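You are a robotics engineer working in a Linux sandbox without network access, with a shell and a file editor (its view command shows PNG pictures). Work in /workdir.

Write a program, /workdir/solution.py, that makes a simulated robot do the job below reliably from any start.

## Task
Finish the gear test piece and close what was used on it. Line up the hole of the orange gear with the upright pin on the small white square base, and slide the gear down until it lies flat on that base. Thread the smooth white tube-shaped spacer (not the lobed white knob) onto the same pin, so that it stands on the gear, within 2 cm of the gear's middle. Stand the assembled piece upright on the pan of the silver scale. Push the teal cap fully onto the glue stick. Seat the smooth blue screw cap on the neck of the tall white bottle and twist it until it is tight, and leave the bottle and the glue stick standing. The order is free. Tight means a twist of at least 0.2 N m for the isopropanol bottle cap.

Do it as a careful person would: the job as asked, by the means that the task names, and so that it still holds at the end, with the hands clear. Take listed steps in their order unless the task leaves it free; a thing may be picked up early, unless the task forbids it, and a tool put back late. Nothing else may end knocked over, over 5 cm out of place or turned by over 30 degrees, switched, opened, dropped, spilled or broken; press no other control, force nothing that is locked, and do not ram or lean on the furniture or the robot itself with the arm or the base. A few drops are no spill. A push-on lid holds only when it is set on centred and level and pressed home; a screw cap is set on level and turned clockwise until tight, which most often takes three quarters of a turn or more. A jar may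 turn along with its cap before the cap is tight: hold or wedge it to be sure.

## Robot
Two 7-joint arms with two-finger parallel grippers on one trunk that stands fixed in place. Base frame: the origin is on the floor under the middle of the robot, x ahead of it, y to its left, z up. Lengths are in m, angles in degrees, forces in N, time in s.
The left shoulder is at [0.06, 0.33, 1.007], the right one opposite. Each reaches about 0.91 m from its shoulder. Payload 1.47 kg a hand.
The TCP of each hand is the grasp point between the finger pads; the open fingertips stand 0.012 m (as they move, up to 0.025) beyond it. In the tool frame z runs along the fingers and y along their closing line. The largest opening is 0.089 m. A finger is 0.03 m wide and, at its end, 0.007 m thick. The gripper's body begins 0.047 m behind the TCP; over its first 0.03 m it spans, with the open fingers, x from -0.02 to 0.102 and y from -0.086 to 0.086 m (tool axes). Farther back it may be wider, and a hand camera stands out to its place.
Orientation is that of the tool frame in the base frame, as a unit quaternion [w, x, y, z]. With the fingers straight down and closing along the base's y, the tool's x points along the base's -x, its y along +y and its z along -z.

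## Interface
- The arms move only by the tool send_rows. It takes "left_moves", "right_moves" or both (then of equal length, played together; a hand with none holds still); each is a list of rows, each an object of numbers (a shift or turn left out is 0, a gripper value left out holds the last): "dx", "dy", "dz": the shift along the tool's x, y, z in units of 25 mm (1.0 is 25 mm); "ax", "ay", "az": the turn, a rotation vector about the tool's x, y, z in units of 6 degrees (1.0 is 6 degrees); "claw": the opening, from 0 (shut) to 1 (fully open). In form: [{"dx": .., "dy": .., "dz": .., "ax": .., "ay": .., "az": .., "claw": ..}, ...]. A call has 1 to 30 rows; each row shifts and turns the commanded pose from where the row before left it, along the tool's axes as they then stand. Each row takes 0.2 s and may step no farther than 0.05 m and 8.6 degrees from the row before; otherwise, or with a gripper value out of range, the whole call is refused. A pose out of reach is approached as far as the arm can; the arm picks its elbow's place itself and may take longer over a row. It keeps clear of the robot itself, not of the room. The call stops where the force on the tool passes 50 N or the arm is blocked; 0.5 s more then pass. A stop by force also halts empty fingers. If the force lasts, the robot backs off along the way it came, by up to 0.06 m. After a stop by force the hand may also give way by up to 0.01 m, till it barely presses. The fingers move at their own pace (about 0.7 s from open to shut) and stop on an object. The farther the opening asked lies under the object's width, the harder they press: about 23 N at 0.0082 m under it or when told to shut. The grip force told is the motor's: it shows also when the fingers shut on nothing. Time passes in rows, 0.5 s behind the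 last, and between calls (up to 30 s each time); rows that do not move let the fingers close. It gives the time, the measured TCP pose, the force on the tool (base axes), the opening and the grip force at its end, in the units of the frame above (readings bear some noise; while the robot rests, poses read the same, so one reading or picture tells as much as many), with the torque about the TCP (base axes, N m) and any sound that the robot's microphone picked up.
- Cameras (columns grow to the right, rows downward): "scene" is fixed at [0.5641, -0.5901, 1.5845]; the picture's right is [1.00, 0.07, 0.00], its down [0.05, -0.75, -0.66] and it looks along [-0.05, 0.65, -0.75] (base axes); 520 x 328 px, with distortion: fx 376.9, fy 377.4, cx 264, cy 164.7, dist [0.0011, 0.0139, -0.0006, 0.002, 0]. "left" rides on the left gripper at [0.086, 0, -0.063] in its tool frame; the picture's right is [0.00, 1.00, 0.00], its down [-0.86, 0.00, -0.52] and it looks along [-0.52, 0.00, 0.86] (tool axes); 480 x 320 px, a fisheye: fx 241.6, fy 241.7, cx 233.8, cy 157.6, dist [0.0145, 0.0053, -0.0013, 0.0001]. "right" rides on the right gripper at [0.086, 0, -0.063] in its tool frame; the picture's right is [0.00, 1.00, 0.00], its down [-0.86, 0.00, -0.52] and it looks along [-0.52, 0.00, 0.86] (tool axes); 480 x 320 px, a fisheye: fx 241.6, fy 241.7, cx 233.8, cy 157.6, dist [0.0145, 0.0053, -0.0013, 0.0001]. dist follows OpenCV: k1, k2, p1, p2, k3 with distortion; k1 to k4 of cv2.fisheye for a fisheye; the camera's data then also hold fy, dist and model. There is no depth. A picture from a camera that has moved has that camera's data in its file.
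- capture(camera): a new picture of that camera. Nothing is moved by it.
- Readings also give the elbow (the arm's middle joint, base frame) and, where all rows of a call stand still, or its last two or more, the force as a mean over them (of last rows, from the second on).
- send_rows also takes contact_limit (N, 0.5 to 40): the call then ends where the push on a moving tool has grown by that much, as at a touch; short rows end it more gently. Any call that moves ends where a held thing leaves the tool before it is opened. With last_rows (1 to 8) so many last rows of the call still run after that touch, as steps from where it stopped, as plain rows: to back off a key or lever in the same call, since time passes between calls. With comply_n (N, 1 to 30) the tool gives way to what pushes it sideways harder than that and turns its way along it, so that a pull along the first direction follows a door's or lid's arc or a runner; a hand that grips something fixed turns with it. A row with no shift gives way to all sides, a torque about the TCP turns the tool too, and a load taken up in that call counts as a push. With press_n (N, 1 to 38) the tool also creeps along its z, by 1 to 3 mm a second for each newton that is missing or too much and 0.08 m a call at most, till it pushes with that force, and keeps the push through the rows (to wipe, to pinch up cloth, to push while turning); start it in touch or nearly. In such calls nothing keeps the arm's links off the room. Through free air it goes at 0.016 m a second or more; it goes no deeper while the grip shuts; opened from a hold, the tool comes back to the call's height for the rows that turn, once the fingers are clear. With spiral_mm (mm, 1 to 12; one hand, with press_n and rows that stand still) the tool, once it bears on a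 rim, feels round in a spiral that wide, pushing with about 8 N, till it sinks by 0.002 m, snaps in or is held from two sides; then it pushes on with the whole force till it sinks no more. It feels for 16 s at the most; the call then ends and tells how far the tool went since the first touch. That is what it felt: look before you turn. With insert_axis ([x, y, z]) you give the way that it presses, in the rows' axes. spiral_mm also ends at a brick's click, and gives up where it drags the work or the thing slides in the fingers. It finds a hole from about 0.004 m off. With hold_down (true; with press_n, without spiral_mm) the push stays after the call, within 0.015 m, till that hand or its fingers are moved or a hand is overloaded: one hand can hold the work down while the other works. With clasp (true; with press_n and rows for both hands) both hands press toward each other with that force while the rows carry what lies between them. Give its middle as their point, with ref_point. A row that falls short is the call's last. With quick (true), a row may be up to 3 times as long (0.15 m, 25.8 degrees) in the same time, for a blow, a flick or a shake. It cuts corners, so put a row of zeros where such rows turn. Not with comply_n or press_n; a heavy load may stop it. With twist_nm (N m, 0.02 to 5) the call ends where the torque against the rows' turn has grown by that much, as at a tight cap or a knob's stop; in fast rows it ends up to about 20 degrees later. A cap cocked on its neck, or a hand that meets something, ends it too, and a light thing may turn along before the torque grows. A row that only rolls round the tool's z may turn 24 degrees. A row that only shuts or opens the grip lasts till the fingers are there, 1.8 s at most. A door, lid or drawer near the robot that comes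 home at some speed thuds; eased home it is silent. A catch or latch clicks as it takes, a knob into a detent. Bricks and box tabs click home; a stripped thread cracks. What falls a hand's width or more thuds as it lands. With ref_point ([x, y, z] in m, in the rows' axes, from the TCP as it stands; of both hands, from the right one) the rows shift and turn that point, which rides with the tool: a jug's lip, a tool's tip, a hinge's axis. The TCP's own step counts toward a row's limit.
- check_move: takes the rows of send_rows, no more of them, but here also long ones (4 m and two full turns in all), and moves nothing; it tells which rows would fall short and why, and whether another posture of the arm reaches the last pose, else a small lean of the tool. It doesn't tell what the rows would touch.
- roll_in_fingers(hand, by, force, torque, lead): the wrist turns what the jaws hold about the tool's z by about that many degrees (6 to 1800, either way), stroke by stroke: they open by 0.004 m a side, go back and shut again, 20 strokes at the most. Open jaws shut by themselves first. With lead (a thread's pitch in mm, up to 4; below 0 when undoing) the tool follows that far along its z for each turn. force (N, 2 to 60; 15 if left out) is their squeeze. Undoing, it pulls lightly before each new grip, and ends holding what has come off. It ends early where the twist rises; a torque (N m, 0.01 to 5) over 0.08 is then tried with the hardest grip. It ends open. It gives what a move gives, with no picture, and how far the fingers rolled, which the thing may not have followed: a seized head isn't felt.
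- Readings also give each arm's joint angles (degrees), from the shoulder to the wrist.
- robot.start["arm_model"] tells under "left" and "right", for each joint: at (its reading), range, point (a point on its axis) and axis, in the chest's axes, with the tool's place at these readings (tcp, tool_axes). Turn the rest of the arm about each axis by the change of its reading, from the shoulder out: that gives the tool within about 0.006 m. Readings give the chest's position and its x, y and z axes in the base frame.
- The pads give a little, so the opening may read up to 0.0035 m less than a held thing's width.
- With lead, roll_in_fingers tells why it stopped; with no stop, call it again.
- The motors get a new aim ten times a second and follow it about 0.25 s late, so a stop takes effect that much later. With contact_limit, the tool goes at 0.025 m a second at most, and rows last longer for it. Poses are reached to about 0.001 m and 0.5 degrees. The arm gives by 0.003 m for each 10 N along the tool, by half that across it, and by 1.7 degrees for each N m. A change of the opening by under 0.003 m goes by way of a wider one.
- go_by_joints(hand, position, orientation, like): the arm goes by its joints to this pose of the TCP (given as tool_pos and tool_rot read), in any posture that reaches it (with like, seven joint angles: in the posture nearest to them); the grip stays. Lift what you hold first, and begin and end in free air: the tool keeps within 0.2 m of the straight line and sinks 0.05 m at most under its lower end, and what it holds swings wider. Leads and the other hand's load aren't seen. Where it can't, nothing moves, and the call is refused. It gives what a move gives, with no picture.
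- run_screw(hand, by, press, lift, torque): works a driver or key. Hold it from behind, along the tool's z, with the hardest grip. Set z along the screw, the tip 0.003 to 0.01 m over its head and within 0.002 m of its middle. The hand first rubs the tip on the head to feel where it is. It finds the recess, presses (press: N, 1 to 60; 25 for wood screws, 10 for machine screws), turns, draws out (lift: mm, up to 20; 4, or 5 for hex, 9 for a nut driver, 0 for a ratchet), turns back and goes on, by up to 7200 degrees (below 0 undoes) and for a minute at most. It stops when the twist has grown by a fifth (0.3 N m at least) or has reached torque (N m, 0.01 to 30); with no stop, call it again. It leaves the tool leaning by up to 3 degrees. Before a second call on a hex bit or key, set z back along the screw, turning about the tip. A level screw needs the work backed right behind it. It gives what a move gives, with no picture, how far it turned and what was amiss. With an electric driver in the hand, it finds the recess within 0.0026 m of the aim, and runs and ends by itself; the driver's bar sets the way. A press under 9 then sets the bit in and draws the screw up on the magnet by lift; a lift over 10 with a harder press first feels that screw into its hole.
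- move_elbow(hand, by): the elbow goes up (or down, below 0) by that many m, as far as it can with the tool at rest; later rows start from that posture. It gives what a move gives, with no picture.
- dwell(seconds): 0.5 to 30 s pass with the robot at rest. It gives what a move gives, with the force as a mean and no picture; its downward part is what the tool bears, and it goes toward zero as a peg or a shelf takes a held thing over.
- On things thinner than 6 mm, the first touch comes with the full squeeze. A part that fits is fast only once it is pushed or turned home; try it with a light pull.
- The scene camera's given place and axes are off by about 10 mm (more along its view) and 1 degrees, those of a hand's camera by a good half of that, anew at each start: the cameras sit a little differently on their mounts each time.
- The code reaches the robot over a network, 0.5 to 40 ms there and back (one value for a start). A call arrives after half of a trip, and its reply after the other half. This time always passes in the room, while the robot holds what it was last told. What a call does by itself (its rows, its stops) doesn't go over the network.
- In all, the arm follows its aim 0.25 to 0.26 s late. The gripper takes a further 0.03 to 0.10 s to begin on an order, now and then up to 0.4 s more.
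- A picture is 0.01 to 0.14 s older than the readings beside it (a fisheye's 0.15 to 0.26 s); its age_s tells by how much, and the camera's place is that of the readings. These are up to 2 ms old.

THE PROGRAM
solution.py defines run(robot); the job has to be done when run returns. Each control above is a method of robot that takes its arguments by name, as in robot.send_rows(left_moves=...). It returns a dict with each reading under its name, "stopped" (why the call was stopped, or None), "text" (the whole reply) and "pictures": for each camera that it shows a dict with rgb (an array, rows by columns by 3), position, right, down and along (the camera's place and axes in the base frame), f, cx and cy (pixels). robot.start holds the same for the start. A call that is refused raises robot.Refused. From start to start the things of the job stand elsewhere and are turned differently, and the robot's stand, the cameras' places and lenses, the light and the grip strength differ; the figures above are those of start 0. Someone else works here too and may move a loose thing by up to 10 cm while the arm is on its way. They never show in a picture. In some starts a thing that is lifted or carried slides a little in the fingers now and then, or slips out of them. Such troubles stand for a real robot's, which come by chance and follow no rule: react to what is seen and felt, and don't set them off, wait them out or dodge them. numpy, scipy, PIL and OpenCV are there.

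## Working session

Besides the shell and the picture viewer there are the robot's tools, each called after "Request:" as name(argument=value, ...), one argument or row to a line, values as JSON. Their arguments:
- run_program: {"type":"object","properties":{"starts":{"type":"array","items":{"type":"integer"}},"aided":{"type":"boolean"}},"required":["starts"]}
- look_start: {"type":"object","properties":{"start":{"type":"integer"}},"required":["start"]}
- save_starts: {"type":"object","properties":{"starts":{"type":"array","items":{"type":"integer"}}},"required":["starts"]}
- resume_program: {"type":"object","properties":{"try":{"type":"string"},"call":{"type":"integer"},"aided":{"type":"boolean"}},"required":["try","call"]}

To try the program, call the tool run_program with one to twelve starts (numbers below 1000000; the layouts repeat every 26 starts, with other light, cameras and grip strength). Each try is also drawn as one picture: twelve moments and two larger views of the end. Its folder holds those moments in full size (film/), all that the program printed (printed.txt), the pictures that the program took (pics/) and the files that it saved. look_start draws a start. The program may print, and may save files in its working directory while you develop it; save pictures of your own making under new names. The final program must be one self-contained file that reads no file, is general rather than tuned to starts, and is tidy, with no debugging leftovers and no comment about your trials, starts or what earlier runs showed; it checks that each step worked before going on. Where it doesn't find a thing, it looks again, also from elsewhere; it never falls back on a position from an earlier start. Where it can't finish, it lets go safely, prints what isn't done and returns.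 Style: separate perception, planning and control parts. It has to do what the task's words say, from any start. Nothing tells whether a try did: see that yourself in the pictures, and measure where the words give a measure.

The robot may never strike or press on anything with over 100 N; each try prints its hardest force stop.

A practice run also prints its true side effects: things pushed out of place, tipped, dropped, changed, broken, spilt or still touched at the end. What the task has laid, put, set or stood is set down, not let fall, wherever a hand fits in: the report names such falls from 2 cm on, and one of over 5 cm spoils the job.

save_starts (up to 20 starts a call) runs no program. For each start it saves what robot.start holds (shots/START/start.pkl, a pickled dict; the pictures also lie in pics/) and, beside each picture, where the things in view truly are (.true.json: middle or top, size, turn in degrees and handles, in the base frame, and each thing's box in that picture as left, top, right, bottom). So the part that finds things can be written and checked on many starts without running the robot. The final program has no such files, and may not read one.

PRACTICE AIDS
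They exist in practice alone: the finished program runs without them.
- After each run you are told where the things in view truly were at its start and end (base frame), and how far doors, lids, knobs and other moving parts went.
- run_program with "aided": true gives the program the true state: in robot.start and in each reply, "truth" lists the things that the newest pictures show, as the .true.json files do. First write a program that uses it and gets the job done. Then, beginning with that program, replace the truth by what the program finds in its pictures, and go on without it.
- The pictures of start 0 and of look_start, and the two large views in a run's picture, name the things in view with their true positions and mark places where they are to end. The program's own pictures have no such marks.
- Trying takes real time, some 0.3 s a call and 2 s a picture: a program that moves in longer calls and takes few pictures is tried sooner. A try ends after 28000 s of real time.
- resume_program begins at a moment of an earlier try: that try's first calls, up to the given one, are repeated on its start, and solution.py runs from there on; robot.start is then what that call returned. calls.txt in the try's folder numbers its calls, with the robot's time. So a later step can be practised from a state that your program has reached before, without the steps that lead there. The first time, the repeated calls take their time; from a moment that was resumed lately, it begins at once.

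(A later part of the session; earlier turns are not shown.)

Request:
run_program(
  starts=[123,124,126,127,129,130,131,132,133,134,135,136],
  aided=true,
)

```text
start 123: the program ran to its end; ended at 329 s after 239 calls; force stops 0; side effects: none; picture: runs/018_start123/film.png
truly, at the start (base frame, m): printed gear middle [0.369, 0.283, 0.768], turned -134.0 degrees; test axle foot top [0.555, 0.054, 0.767], turned -22.0 degrees; printed spacer middle [0.513, -0.033, 0.772], turned 158.0 degrees; printed test axle middle [0.555, 0.054, 0.782], turned -22.0 degrees; kitchen scale pan top [0.758, -0.1, 0.778], turned -90.0 degrees; glue stick middle [0.55, 0.294, 0.803], turned -168.0 degrees; isopropanol bottle middle [0.476, -0.342, 0.851], turned 68.0 degrees; isopropanol bottle cap middle [0.5, -0.2, 0.768], turned -90.0 degrees; kitchen scale tare button middle [0.654, -0.155, 0.779], slid to -0.0 (shut 0.0, open 0.002); printed knob middle [0.66, -0.23, 0.772], turned 12.0 degrees; glue stick cap middle [0.45, 0.28, 0.774], turned -90.0 degrees
truly, at the end (base frame, m): printed gear middle [0.74, -0.101, 0.794], turned -107.0 degrees; test axle foot top [0.739, -0.1, 0.785], turned 20.0 degrees; printed spacer middle [0.739, -0.101, 0.814], turned -158.0 degrees; printed test axle middle [0.739, -0.1, 0.8], turned 20.0 degrees; kitchen scale pan top [0.758, -0.1, 0.778], turned -90.0 degrees; glue stick middle [0.551, 0.294, 0.803], turned -168.0 degrees; isopropanol bottle middle [0.48, -0.345, 0.851], turned 37.0 degrees; isopropanol bottle cap middle [0.48, -0.345, 0.939], turned -28.0 degrees; glue stick cap middle [0.551, 0.294, 0.842], turned -59.0 degrees
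truly, parts that move: kitchen scale tare button slides from 0 (shut) to 2 (open) mm: -0 at the start, -0 to -0 on the way, -0 at the end
63 measure gear 1 q 0.54 [554.   51.9 767.3] [-0.21 -0.1 ]
106 Trouble: the move was stopped: stopped in row 10 (right hand): the held thing left the tool; the commanded pos

start 124: the program ran to its end; ended at 328 s after 237 calls; force stops 0; side effects: none; picture: runs/018_start124/film.png
truly, at the start (base frame, m): printed gear middle [0.325, 0.109, 0.768], turned -71.0 degrees; test axle foot top [0.483, 0.3, 0.767], turned -4.0 degrees; printed spacer middle [0.462, 0.167, 0.772], turned 102.0 degrees; printed test axle middle [0.483, 0.3, 0.782], turned -4.0 degrees; kitchen scale pan top [0.708, -0.1, 0.778], turned -90.0 degrees; glue stick middle [0.478, 0.474, 0.803], turned -96.0 degrees; isopropanol bottle middle [0.523, -0.168, 0.851], turned 81.0 degrees; glue stick cap middle [0.4, 0.28, 0.774], turned -90.0 degrees; usb stick middle [0.575, 0.34, 0.764], turned -70.0 degrees; isopropanol bottle cap middle [0.45, -0.2, 0.768], turned -90.0 degrees; sponge middle [0.6, 0.19, 0.776]; sanding block middle [0.585, 0.52, 0.775], turned -95.0 degrees; kitchen scale tare button middle [0.604, -0.155, 0.779], slid to -0.0 (shut 0.0, open 0.002); printed knob middle [0.61, -0.23, 0.772], turned 12.0 degrees
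truly, at the end (base frame, m): printed gear middle [0.688, -0.1, 0.794], turned -60.0 degrees; test axle foot top [0.689, -0.1, 0.785], turned -30.0 degrees; printed spacer middle [0.688, -0.1, 0.814], turned 46.0 degrees; printed test axle middle [0.689, -0.1, 0.8], turned -30.0 degrees; kitchen scale pan top [0.708, -0.1, 0.778], turned -90.0 degrees; glue stick middle [0.479, 0.474, 0.803], turned -96.0 degrees; isopropanol bottle middle [0.525, -0.168, 0.851], turned 67.0 degrees; glue stick cap middle [0.479, 0.474, 0.842], turned -59.0 degrees; sanding block middle [0.585, 0.52, 0.775], turned -95.0 degrees
truly, parts that move: kitchen scale tare button slides from 0 (shut) to 2 (open) mm: -0 at the start, -0 to -0 on the way, -0 at the end
187 in hand bottle cap later [-0.53  0.15 -4.08] true [ 0.13  0.86 -4.07]

start 126: the program ran to its end; ended at 493 s after 385 calls; force stops 0; side effects: none; picture: runs/018_start126/film.png
truly, at the start (base frame, m): printed gear middle [0.452, 0.188, 0.768], turned 68.0 degrees; test axle foot top [0.54, 0.051, 0.767], turned 125.0 degrees; printed spacer middle [0.459, 0.003, 0.772], turned 67.0 degrees; printed test axle middle [0.54, 0.051, 0.782], turned 125.0 degrees; kitchen scale pan top [0.708, -0.1, 0.778], turned -90.0 degrees; glue stick middle [0.339, 0.339, 0.803], turned 121.0 degrees; isopropanol bottle middle [0.372, 0.028, 0.851], turned -45.0 degrees; isopropanol bottle cap middle [0.45, -0.2, 0.768], turned -90.0 degrees; glue stick cap middle [0.4, 0.28, 0.774], turned -90.0 degrees; kitchen scale tare button middle [0.604, -0.155, 0.779], slid to -0.0 (shut 0.0, open 0.002)
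truly, at the end (base frame, m): printed gear middle [0.69, -0.099, 0.794], turned -57.0 degrees; test axle foot top [0.69, -0.1, 0.785], turned 20.0 degrees; printed spacer middle [0.688, -0.1, 0.814], turned 140.0 degrees; printed test axle middle [0.69, -0.1, 0.8], turned 20.0 degrees; kitchen scale pan top [0.708, -0.1, 0.778], turned -90.0 degrees; glue stick middle [0.341, 0.338, 0.803], turned 121.0 degrees; isopropanol bottle middle [0.369, 0.03, 0.851], turned -66.0 degrees; glue stick cap middle [0.341, 0.338, 0.842], turned -50.0 degrees
truly, parts that move: kitchen scale tare button slides from 0 (shut) to 2 (open) mm: -0 at the start, -0 to -0 on the way, -0 at the end
256 measure bottle cap 1 q 0.57 [373.3  28.6 932. ] [ 0.14 -0.37]
285 Trouble: the bottle cap does not get tight
305 measure bottle cap 1 q 0.55 [371.9  28.9 932. ] [ 1.25 -0.44]

start 127: the program ran to its end; ended at 355 s after 249 calls; force stops 0; side effects: none; picture: runs/018_start127/film.png
truly, at the start (base frame, m): printed gear middle [0.45, 0.057, 0.768], turned 75.0 degrees; test axle foot top [0.556, -0.045, 0.767], turned 68.0 degrees; printed spacer middle [0.406, 0.191, 0.772], turned 102.0 degrees; printed test axle middle [0.556, -0.045, 0.782], turned 68.0 degrees; kitchen scale pan top [0.758, -0.1, 0.778], turned -90.0 degrees; glue stick middle [0.552, 0.18, 0.803], turned 55.0 degrees; isopropanol bottle middle [0.587, -0.303, 0.851], turned 85.0 degrees; isopropanol bottle cap middle [0.5, -0.2, 0.768], turned -90.0 degrees; glue stick cap middle [0.45, 0.28, 0.774], turned -90.0 degrees; kitchen scale tare button middle [0.654, -0.155, 0.779], slid to -0.0 (shut 0.0, open 0.002)
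truly, at the end (base frame, m): printed gear middle [0.739, -0.099, 0.794], turned 120.0 degrees; test axle foot top [0.739, -0.099, 0.785], turned 110.0 degrees; printed spacer middle [0.74, -0.099, 0.814], turned -150.0 degrees; printed test axle middle [0.739, -0.099, 0.8], turned 110.0 degrees; kitchen scale pan top [0.758, -0.1, 0.778], turned -90.0 degrees; glue stick middle [0.552, 0.18, 0.803], turned 55.0 degrees; isopropanol bottle middle [0.588, -0.305, 0.851], turned 73.0 degrees; isopropanol bottle cap middle [0.588, -0.305, 0.939], turned -20.0 degrees
truly, parts that move: kitchen scale tare button slides from 0 (shut) to 2 (open) mm: -0 at the start, -0 to -0 on the way, -0 at the end; filament dryer key slides from 0 (shut) to 3 (open) mm: -0 at the start, -0 to -0 on the way, -0 at the end
81 Trouble: the move was stopped: stopped in row 21 (left hand): the held thing left the tool; the commanded pose
94 measure spacer 1 q 0.01 [484.7  47.6 759.7] [-1.25  4.44]

start 129: the program ran to its end; ended at 426 s after 326 calls; force stops 0; side effects: none; picture: runs/018_start129/film.png
truly, at the start (base frame, m): printed gear middle [0.414, -0.057, 0.768], turned 134.0 degrees; test axle foot top [0.49, 0.09, 0.767], turned 7.0 degrees; printed spacer middle [0.508, -0.151, 0.772], turned -19.0 degrees; printed test axle middle [0.49, 0.09, 0.782], turned 7.0 degrees; kitchen scale pan top [0.708, -0.1, 0.778], turned -90.0 degrees; glue stick middle [0.323, 0.285, 0.803], turned 1.0 degrees; isopropanol bottle middle [0.365, -0.158, 0.851], turned 69.0 degrees; glue stick cap middle [0.4, 0.28, 0.774], turned -90.0 degrees; isopropanol bottle cap middle [0.45, -0.2, 0.768], turned -90.0 degrees; sponge middle [0.6, 0.19, 0.776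]
truly, at the end (base frame, m): printed gear middle [0.689, -0.098, 0.794], turned -96.0 degrees; test axle foot top [0.689, -0.099, 0.785], turned 20.0 degrees; printed spacer middle [0.689, -0.098, 0.814], turned 144.0 degrees; printed test axle middle [0.689, -0.099, 0.8], turned 20.0 degrees; kitchen scale pan top [0.708, -0.1, 0.778], turned -90.0 degrees; glue stick middle [0.324, 0.285, 0.803], turned 1.0 degrees; isopropanol bottle middle [0.367, -0.158, 0.851], turned 38.0 degrees; glue stick cap middle [0.324, 0.285, 0.842], turned -100.0 degrees; isopropanol bottle cap middle [0.367, -0.158, 0.939], turned -89.0 degrees; sanding block middle [0.585, 0.52, 0.775], turned -95.0 degrees
truly, parts that move: kitchen scale tare button slides from 0 (shut) to 2 (open) mm: -0 at the start, -0 to -0 on the way, -0 at the end
221 in hand bottle cap later [0.28 0.11 1.18] true [-0.27 -0.77  2.05]
272 measure bottle cap 1 q 0.57 [ 369.  -161.   932.8] [ 0.43 -0.47]
290 measure bottle cap 1 q 0.53 [ 369.  -159.3  932.8] [ 0.62 -0.52]

start 130: the program ran to its end; ended at 352 s after 268 calls; force stops 0; side effects: none; picture: runs/018_start130/film.png
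truly, at the start (base frame, m): printed gear middle [0.572, 0.132, 0.768], turned 91.0 degrees; test axle foot top [0.624, -0.076, 0.767], turned -74.0 degrees; printed spacer middle [0.447, 0.176, 0.772], turned 162.0 degrees; printed test axle middle [0.624, -0.076, 0.782], turned -74.0 degrees; kitchen scale pan top [0.808, -0.1, 0.778], turned -90.0 degrees; glue stick middle [0.413, 0.102, 0.803], turned 135.0 degrees; isopropanol bottle middle [0.587, -0.285, 0.851], turned 164.0 degrees; isopropanol bottle cap middle [0.55, -0.2, 0.768], turned -90.0 degrees; glue stick cap middle [0.5, 0.28, 0.774], turned -90.0 degrees
truly, at the end (base frame, m): printed gear middle [0.789, -0.1, 0.794], turned 102.0 degrees; test axle foot top [0.789, -0.1, 0.785], turned -70.0 degrees; printed spacer middle [0.788, -0.099, 0.814], turned -124.0 degrees; printed test axle middle [0.789, -0.1, 0.8], turned -70.0 degrees; kitchen scale pan top [0.808, -0.1, 0.778], turned -90.0 degrees; glue stick middle [0.414, 0.101, 0.803], turned 135.0 degrees; isopropanol bottle middle [0.589, -0.287, 0.851], turned 145.0 degrees; isopropanol bottle cap middle [0.589, -0.287, 0.939], turned 3.0 degrees
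truly, parts that move: kitchen scale tare button slides from 0 (shut) to 2 (open) mm: -0 at the start, -0 to -0 on the way, -0 at the end; filament dryer key slides from 0 (shut) to 3 (open) mm: -0 at the start, -0 to -0 on the way, -0 at the end
111 Trouble: the right hand cannot get at the scale

start 131: the program ran to its end; ended at 369 s after 275 calls; force stops 0; side effects: none; picture: runs/018_start131/film.png
truly, at the start (base frame, m): printed gear middle [0.515, 0.195, 0.768], turned -104.0 degrees; test axle foot top [0.578, -0.022, 0.767], turned 98.0 degrees; printed spacer middle [0.372, -0.197, 0.772], turned 132.0 degrees; printed test axle middle [0.578, -0.022, 0.782], turned 98.0 degrees; kitchen scale pan top [0.758, -0.1, 0.778], turned -90.0 degrees; glue stick middle [0.414, 0.387, 0.803], turned -96.0 degrees; isopropanol bottle middle [0.454, 0.068, 0.851], turned 177.0 degrees; glue stick cap middle [0.45, 0.28, 0.774], turned -90.0 degrees; usb stick middle [0.625, 0.34, 0.764], turned -70.0 degrees; isopropanol bottle cap middle [0.5, -0.2, 0.768], turned -90.0 degrees; sponge middle [0.65, 0.19, 0.776]
truly, at the end (base frame, m): printed gear middle [0.739, -0.1, 0.794], turned -43.0 degrees; test axle foot top [0.739, -0.1, 0.785], turned 110.0 degrees; printed spacer middle [0.738, -0.1, 0.814], turned 106.0 degrees; printed test axle middle [0.739, -0.1, 0.8], turned 110.0 degrees; kitchen scale pan top [0.758, -0.1, 0.778], turned -90.0 degrees; glue stick middle [0.416, 0.386, 0.803], turned -96.0 degrees; isopropanol bottle middle [0.457, 0.066, 0.851], turned 145.0 degrees; glue stick cap middle [0.416, 0.386, 0.842], turned -70.0 degrees
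truly, parts that move: kitchen scale tare button slides from 0 (shut) to 2 (open) mm: -0 at the start, -0 to -0 on the way, -0 at the end
121 Trouble: the move was stopped: stopped in row 8 (right hand): the held thing left the tool; the commanded pose

start 132: the program ran to its end; ended at 297 s after 217 calls; force stops 0; side effects: none; picture: runs/018_start132/film.png
truly, at the start (base frame, m): printed gear middle [0.42, 0.335, 0.768], turned 47.0 degrees; test axle foot top [0.517, 0.055, 0.767], turned -71.0 degrees; printed spacer middle [0.475, 0.171, 0.772], turned 0.0 degrees; printed test axle middle [0.517, 0.055, 0.782], turned -71.0 degrees; kitchen scale pan top [0.758, -0.15, 0.778], turned -90.0 degrees; glue stick middle [0.557, 0.437, 0.803], turned -30.0 degrees; isopropanol bottle middle [0.516, -0.122, 0.851], turned -15.0 degrees; glue stick cap middle [0.45, 0.23, 0.774], turned -90.0 degrees; usb stick middle [0.625, 0.29, 0.764], turned -70.0 degrees; sponge middle [0.65, 0.14, 0.776]
truly, at the end (base frame, m): printed gear middle [0.74, -0.15, 0.794], turned 8.0 degrees; test axle foot top [0.74, -0.15, 0.785], turned -80.0 degrees; printed spacer middle [0.74, -0.15, 0.814], turned 13.0 degrees; printed test axle middle [0.74, -0.15, 0.8], turned -80.0 degrees; kitchen scale pan top [0.758, -0.15, 0.778], turned -90.0 degrees; glue stick middle [0.558, 0.437, 0.803], turned -29.0 degrees; isopropanol bottle middle [0.521, -0.123, 0.851], turned -45.0 degrees; glue stick cap middle [0.558, 0.437, 0.842], turned -69.0 degrees
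truly, parts that move: kitchen scale tare button slides from 0 (shut) to 2 (open) mm: -0 at the start, -0 to -0 on the way, -0 at the end

start 133: the program ran to its end; ended at 401 s after 293 calls; force stops 0; side effects: none; picture: runs/018_start133/film.png
truly, at the start (base frame, m): printed gear middle [0.423, 0.166, 0.768], turned 164.0 degrees; test axle foot top [0.529, 0.194, 0.767], turned -167.0 degrees; printed spacer middle [0.487, 0.024, 0.772], turned -154.0 degrees; printed test axle middle [0.529, 0.194, 0.782], turned -167.0 degrees; kitchen scale pan top [0.808, -0.1, 0.778], turned -90.0 degrees; glue stick middle [0.615, 0.402, 0.803], turned 127.0 degrees; isopropanol bottle middle [0.606, 0.068, 0.851], turned -7.0 degrees; glue stick cap middle [0.5, 0.28, 0.774], turned -90.0 degrees; sponge middle [0.7, 0.19, 0.776]; usb stick middle [0.675, 0.34, 0.764], turned -70.0 degrees
truly, at the end (base frame, m): printed gear middle [0.789, -0.101, 0.794], turned 104.0 degrees; test axle foot top [0.79, -0.1, 0.785], turned -160.0 degrees; printed spacer middle [0.79, -0.1, 0.814], turned -136.0 degrees; printed test axle middle [0.79, -0.1, 0.8], turned -160.0 degrees; kitchen scale pan top [0.808, -0.1, 0.778], turned -90.0 degrees; glue stick middle [0.617, 0.402, 0.803], turned 127.0 degrees; isopropanol bottle middle [0.61, 0.066, 0.851], turned -39.0 degrees; glue stick cap middle [0.617, 0.402, 0.842], turned -69.0 degrees
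truly, parts that move: kitchen scale tare button slides from 0 (shut) to 2 (open) mm: -0 at the start, -0 to -0 on the way, -0 at the end
40 measure gear 1 q 0.03 [427.4 160.2 759.7] [ 3.76 -6.25]

start 134: the program ran to its end; ended at 332 s after 232 calls; force stops 0; side effects: none; picture: runs/018_start134/film.png
truly, at the start (base frame, m): printed gear middle [0.586, 0.338, 0.768], turned 48.0 degrees; test axle foot top [0.608, 0.24, 0.767], turned 79.0 degrees; printed spacer middle [0.453, -0.016, 0.772], turned -115.0 degrees; printed test axle middle [0.608, 0.24, 0.782], turned 79.0 degrees; kitchen scale pan top [0.808, -0.15, 0.778], turned -90.0 degrees; glue stick middle [0.421, 0.057, 0.803], turned 123.0 degrees; isopropanol bottle middle [0.584, -0.008, 0.851], turned 64.0 degrees; glue stick cap middle [0.5, 0.23, 0.774], turned -90.0 degrees; isopropanol bottle cap middle [0.55, -0.25, 0.768], turned -90.0 degrees; usb stick middle [0.675, 0.29, 0.764], turned -70.0 degrees; sponge middle [0.7, 0.14, 0.776]
truly, at the end (base frame, m): printed gear middle [0.79, -0.149, 0.794], turned -161.0 degrees; test axle foot top [0.79, -0.149, 0.785], turned -170.0 degrees; printed spacer middle [0.789, -0.148, 0.814], turned 56.0 degrees; printed test axle middle [0.79, -0.149, 0.8], turned -170.0 degrees; kitchen scale pan top [0.808, -0.15, 0.778], turned -90.0 degrees; glue stick middle [0.421, 0.056, 0.803], turned 123.0 degrees; isopropanol bottle middle [0.584, -0.008, 0.851], turned 39.0 degrees
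truly, parts that move: kitchen scale tare button slides from 0 (shut) to 2 (open) mm: -0 at the start, -0 to -0 on the way, -0 at the end
75 in hand spacer later [-2.09  0.2   1.51] true [-1.45  0.21  1.45]

start 135: the program ran to its end; ended at 335 s after 234 calls; force stops 0; side effects: none; picture: runs/018_start135/film.png
truly, at the start (base frame, m): printed gear middle [0.357, -0.059, 0.768], turned 46.0 degrees; test axle foot top [0.363, 0.187, 0.767], turned 150.0 degrees; printed spacer middle [0.336, 0.017, 0.772], turned 40.0 degrees; printed test axle middle [0.363, 0.187, 0.782], turned 150.0 degrees; kitchen scale pan top [0.708, -0.1, 0.778], turned -90.0 degrees; glue stick middle [0.443, 0.156, 0.803], turned -55.0 degrees; isopropanol bottle middle [0.384, -0.254, 0.851], turned -177.0 degrees; isopropanol bottle cap middle [0.45, -0.2, 0.768], turned -90.0 degrees; glue stick cap middle [0.4, 0.28, 0.774], turned -90.0 degrees; printed knob middle [0.61, -0.23, 0.772], turned 12.0 degrees
truly, at the end (base frame, m): printed gear middle [0.69, -0.099, 0.794], turned -139.0 degrees; test axle foot top [0.689, -0.1, 0.785], turned 20.0 degrees; printed spacer middle [0.689, -0.1, 0.814], turned -100.0 degrees; printed test axle middle [0.689, -0.1, 0.8], turned 20.0 degrees; kitchen scale pan top [0.708, -0.1, 0.778], turned -90.0 degrees; glue stick middle [0.444, 0.155, 0.803], turned -55.0 degrees; isopropanol bottle middle [0.386, -0.253, 0.851], turned 158.0 degrees; isopropanol bottle cap middle [0.386, -0.253, 0.939], turned 72.0 degrees; sanding block middle [0.585, 0.52, 0.775], turned -95.0 degrees
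truly, parts that move: kitchen scale tare button slides from 0 (shut) to 2 (open) mm: -0 at the start, -0 to -0 on the way, -0 at the end; top pedestal drawer slides from 0 (shut) to 455 (open) mm: 0 at the start, 0 to 0 on the way, 0 at the end
137 in hand glue cap later [ 0.02  0.1  -2.32] true [-0.93  1.   -1.69]

start 136: the program ran to its end; ended at 346 s after 256 calls; force stops 0; side effects: none; picture: runs/018_start136/film.png
truly, at the start (base frame, m): printed gear middle [0.314, 0.218, 0.768], turned 77.0 degrees; test axle foot top [0.369, -0.002, 0.767], turned 164.0 degrees; printed spacer middle [0.375, -0.147, 0.772], turned -66.0 degrees; printed test axle middle [0.369, -0.002, 0.782], turned 164.0 degrees; kitchen scale pan top [0.708, -0.1, 0.778], turned -90.0 degrees; glue stick middle [0.465, 0.281, 0.803], turned 130.0 degrees; isopropanol bottle middle [0.505, 0.074, 0.851], turned 135.0 degrees; isopropanol bottle cap middle [0.45, -0.2, 0.768], turned -90.0 degrees; kitchen scale tare button middle [0.604, -0.155, 0.779], slid to -0.0 (shut 0.0, open 0.002); glue stick cap middle [0.4, 0.28, 0.774], turned -90.0 degrees; printed knob middle [0.61, -0.23, 0.772], turned 12.0 degrees
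truly, at the end (base frame, m): printed gear middle [0.689, -0.099, 0.794], turned -5.0 degrees; test axle foot top [0.69, -0.1, 0.785], turned 110.0 degrees; printed spacer middle [0.69, -0.1, 0.814], turned -90.0 degrees; printed test axle middle [0.69, -0.1, 0.8], turned 110.0 degrees; kitchen scale pan top [0.708, -0.1, 0.778], turned -90.0 degrees; glue stick middle [0.466, 0.281, 0.803], turned 130.0 degrees; isopropanol bottle middle [0.507, 0.076, 0.851], turned 123.0 degrees; glue stick cap middle [0.466, 0.281, 0.842], turned -139.0 degrees; sanding block middle [0.585, 0.52, 0.775], turned -95.0 degrees
truly, parts that move: kitchen scale tare button slides from 0 (shut) to 2 (open) mm: -0 at the start, -0 to -0 on the way, -0 at the end
235 measure bottle cap 1 q 0.60 [508.1  76.4 932.5] [ 0.12 -0.12]
```

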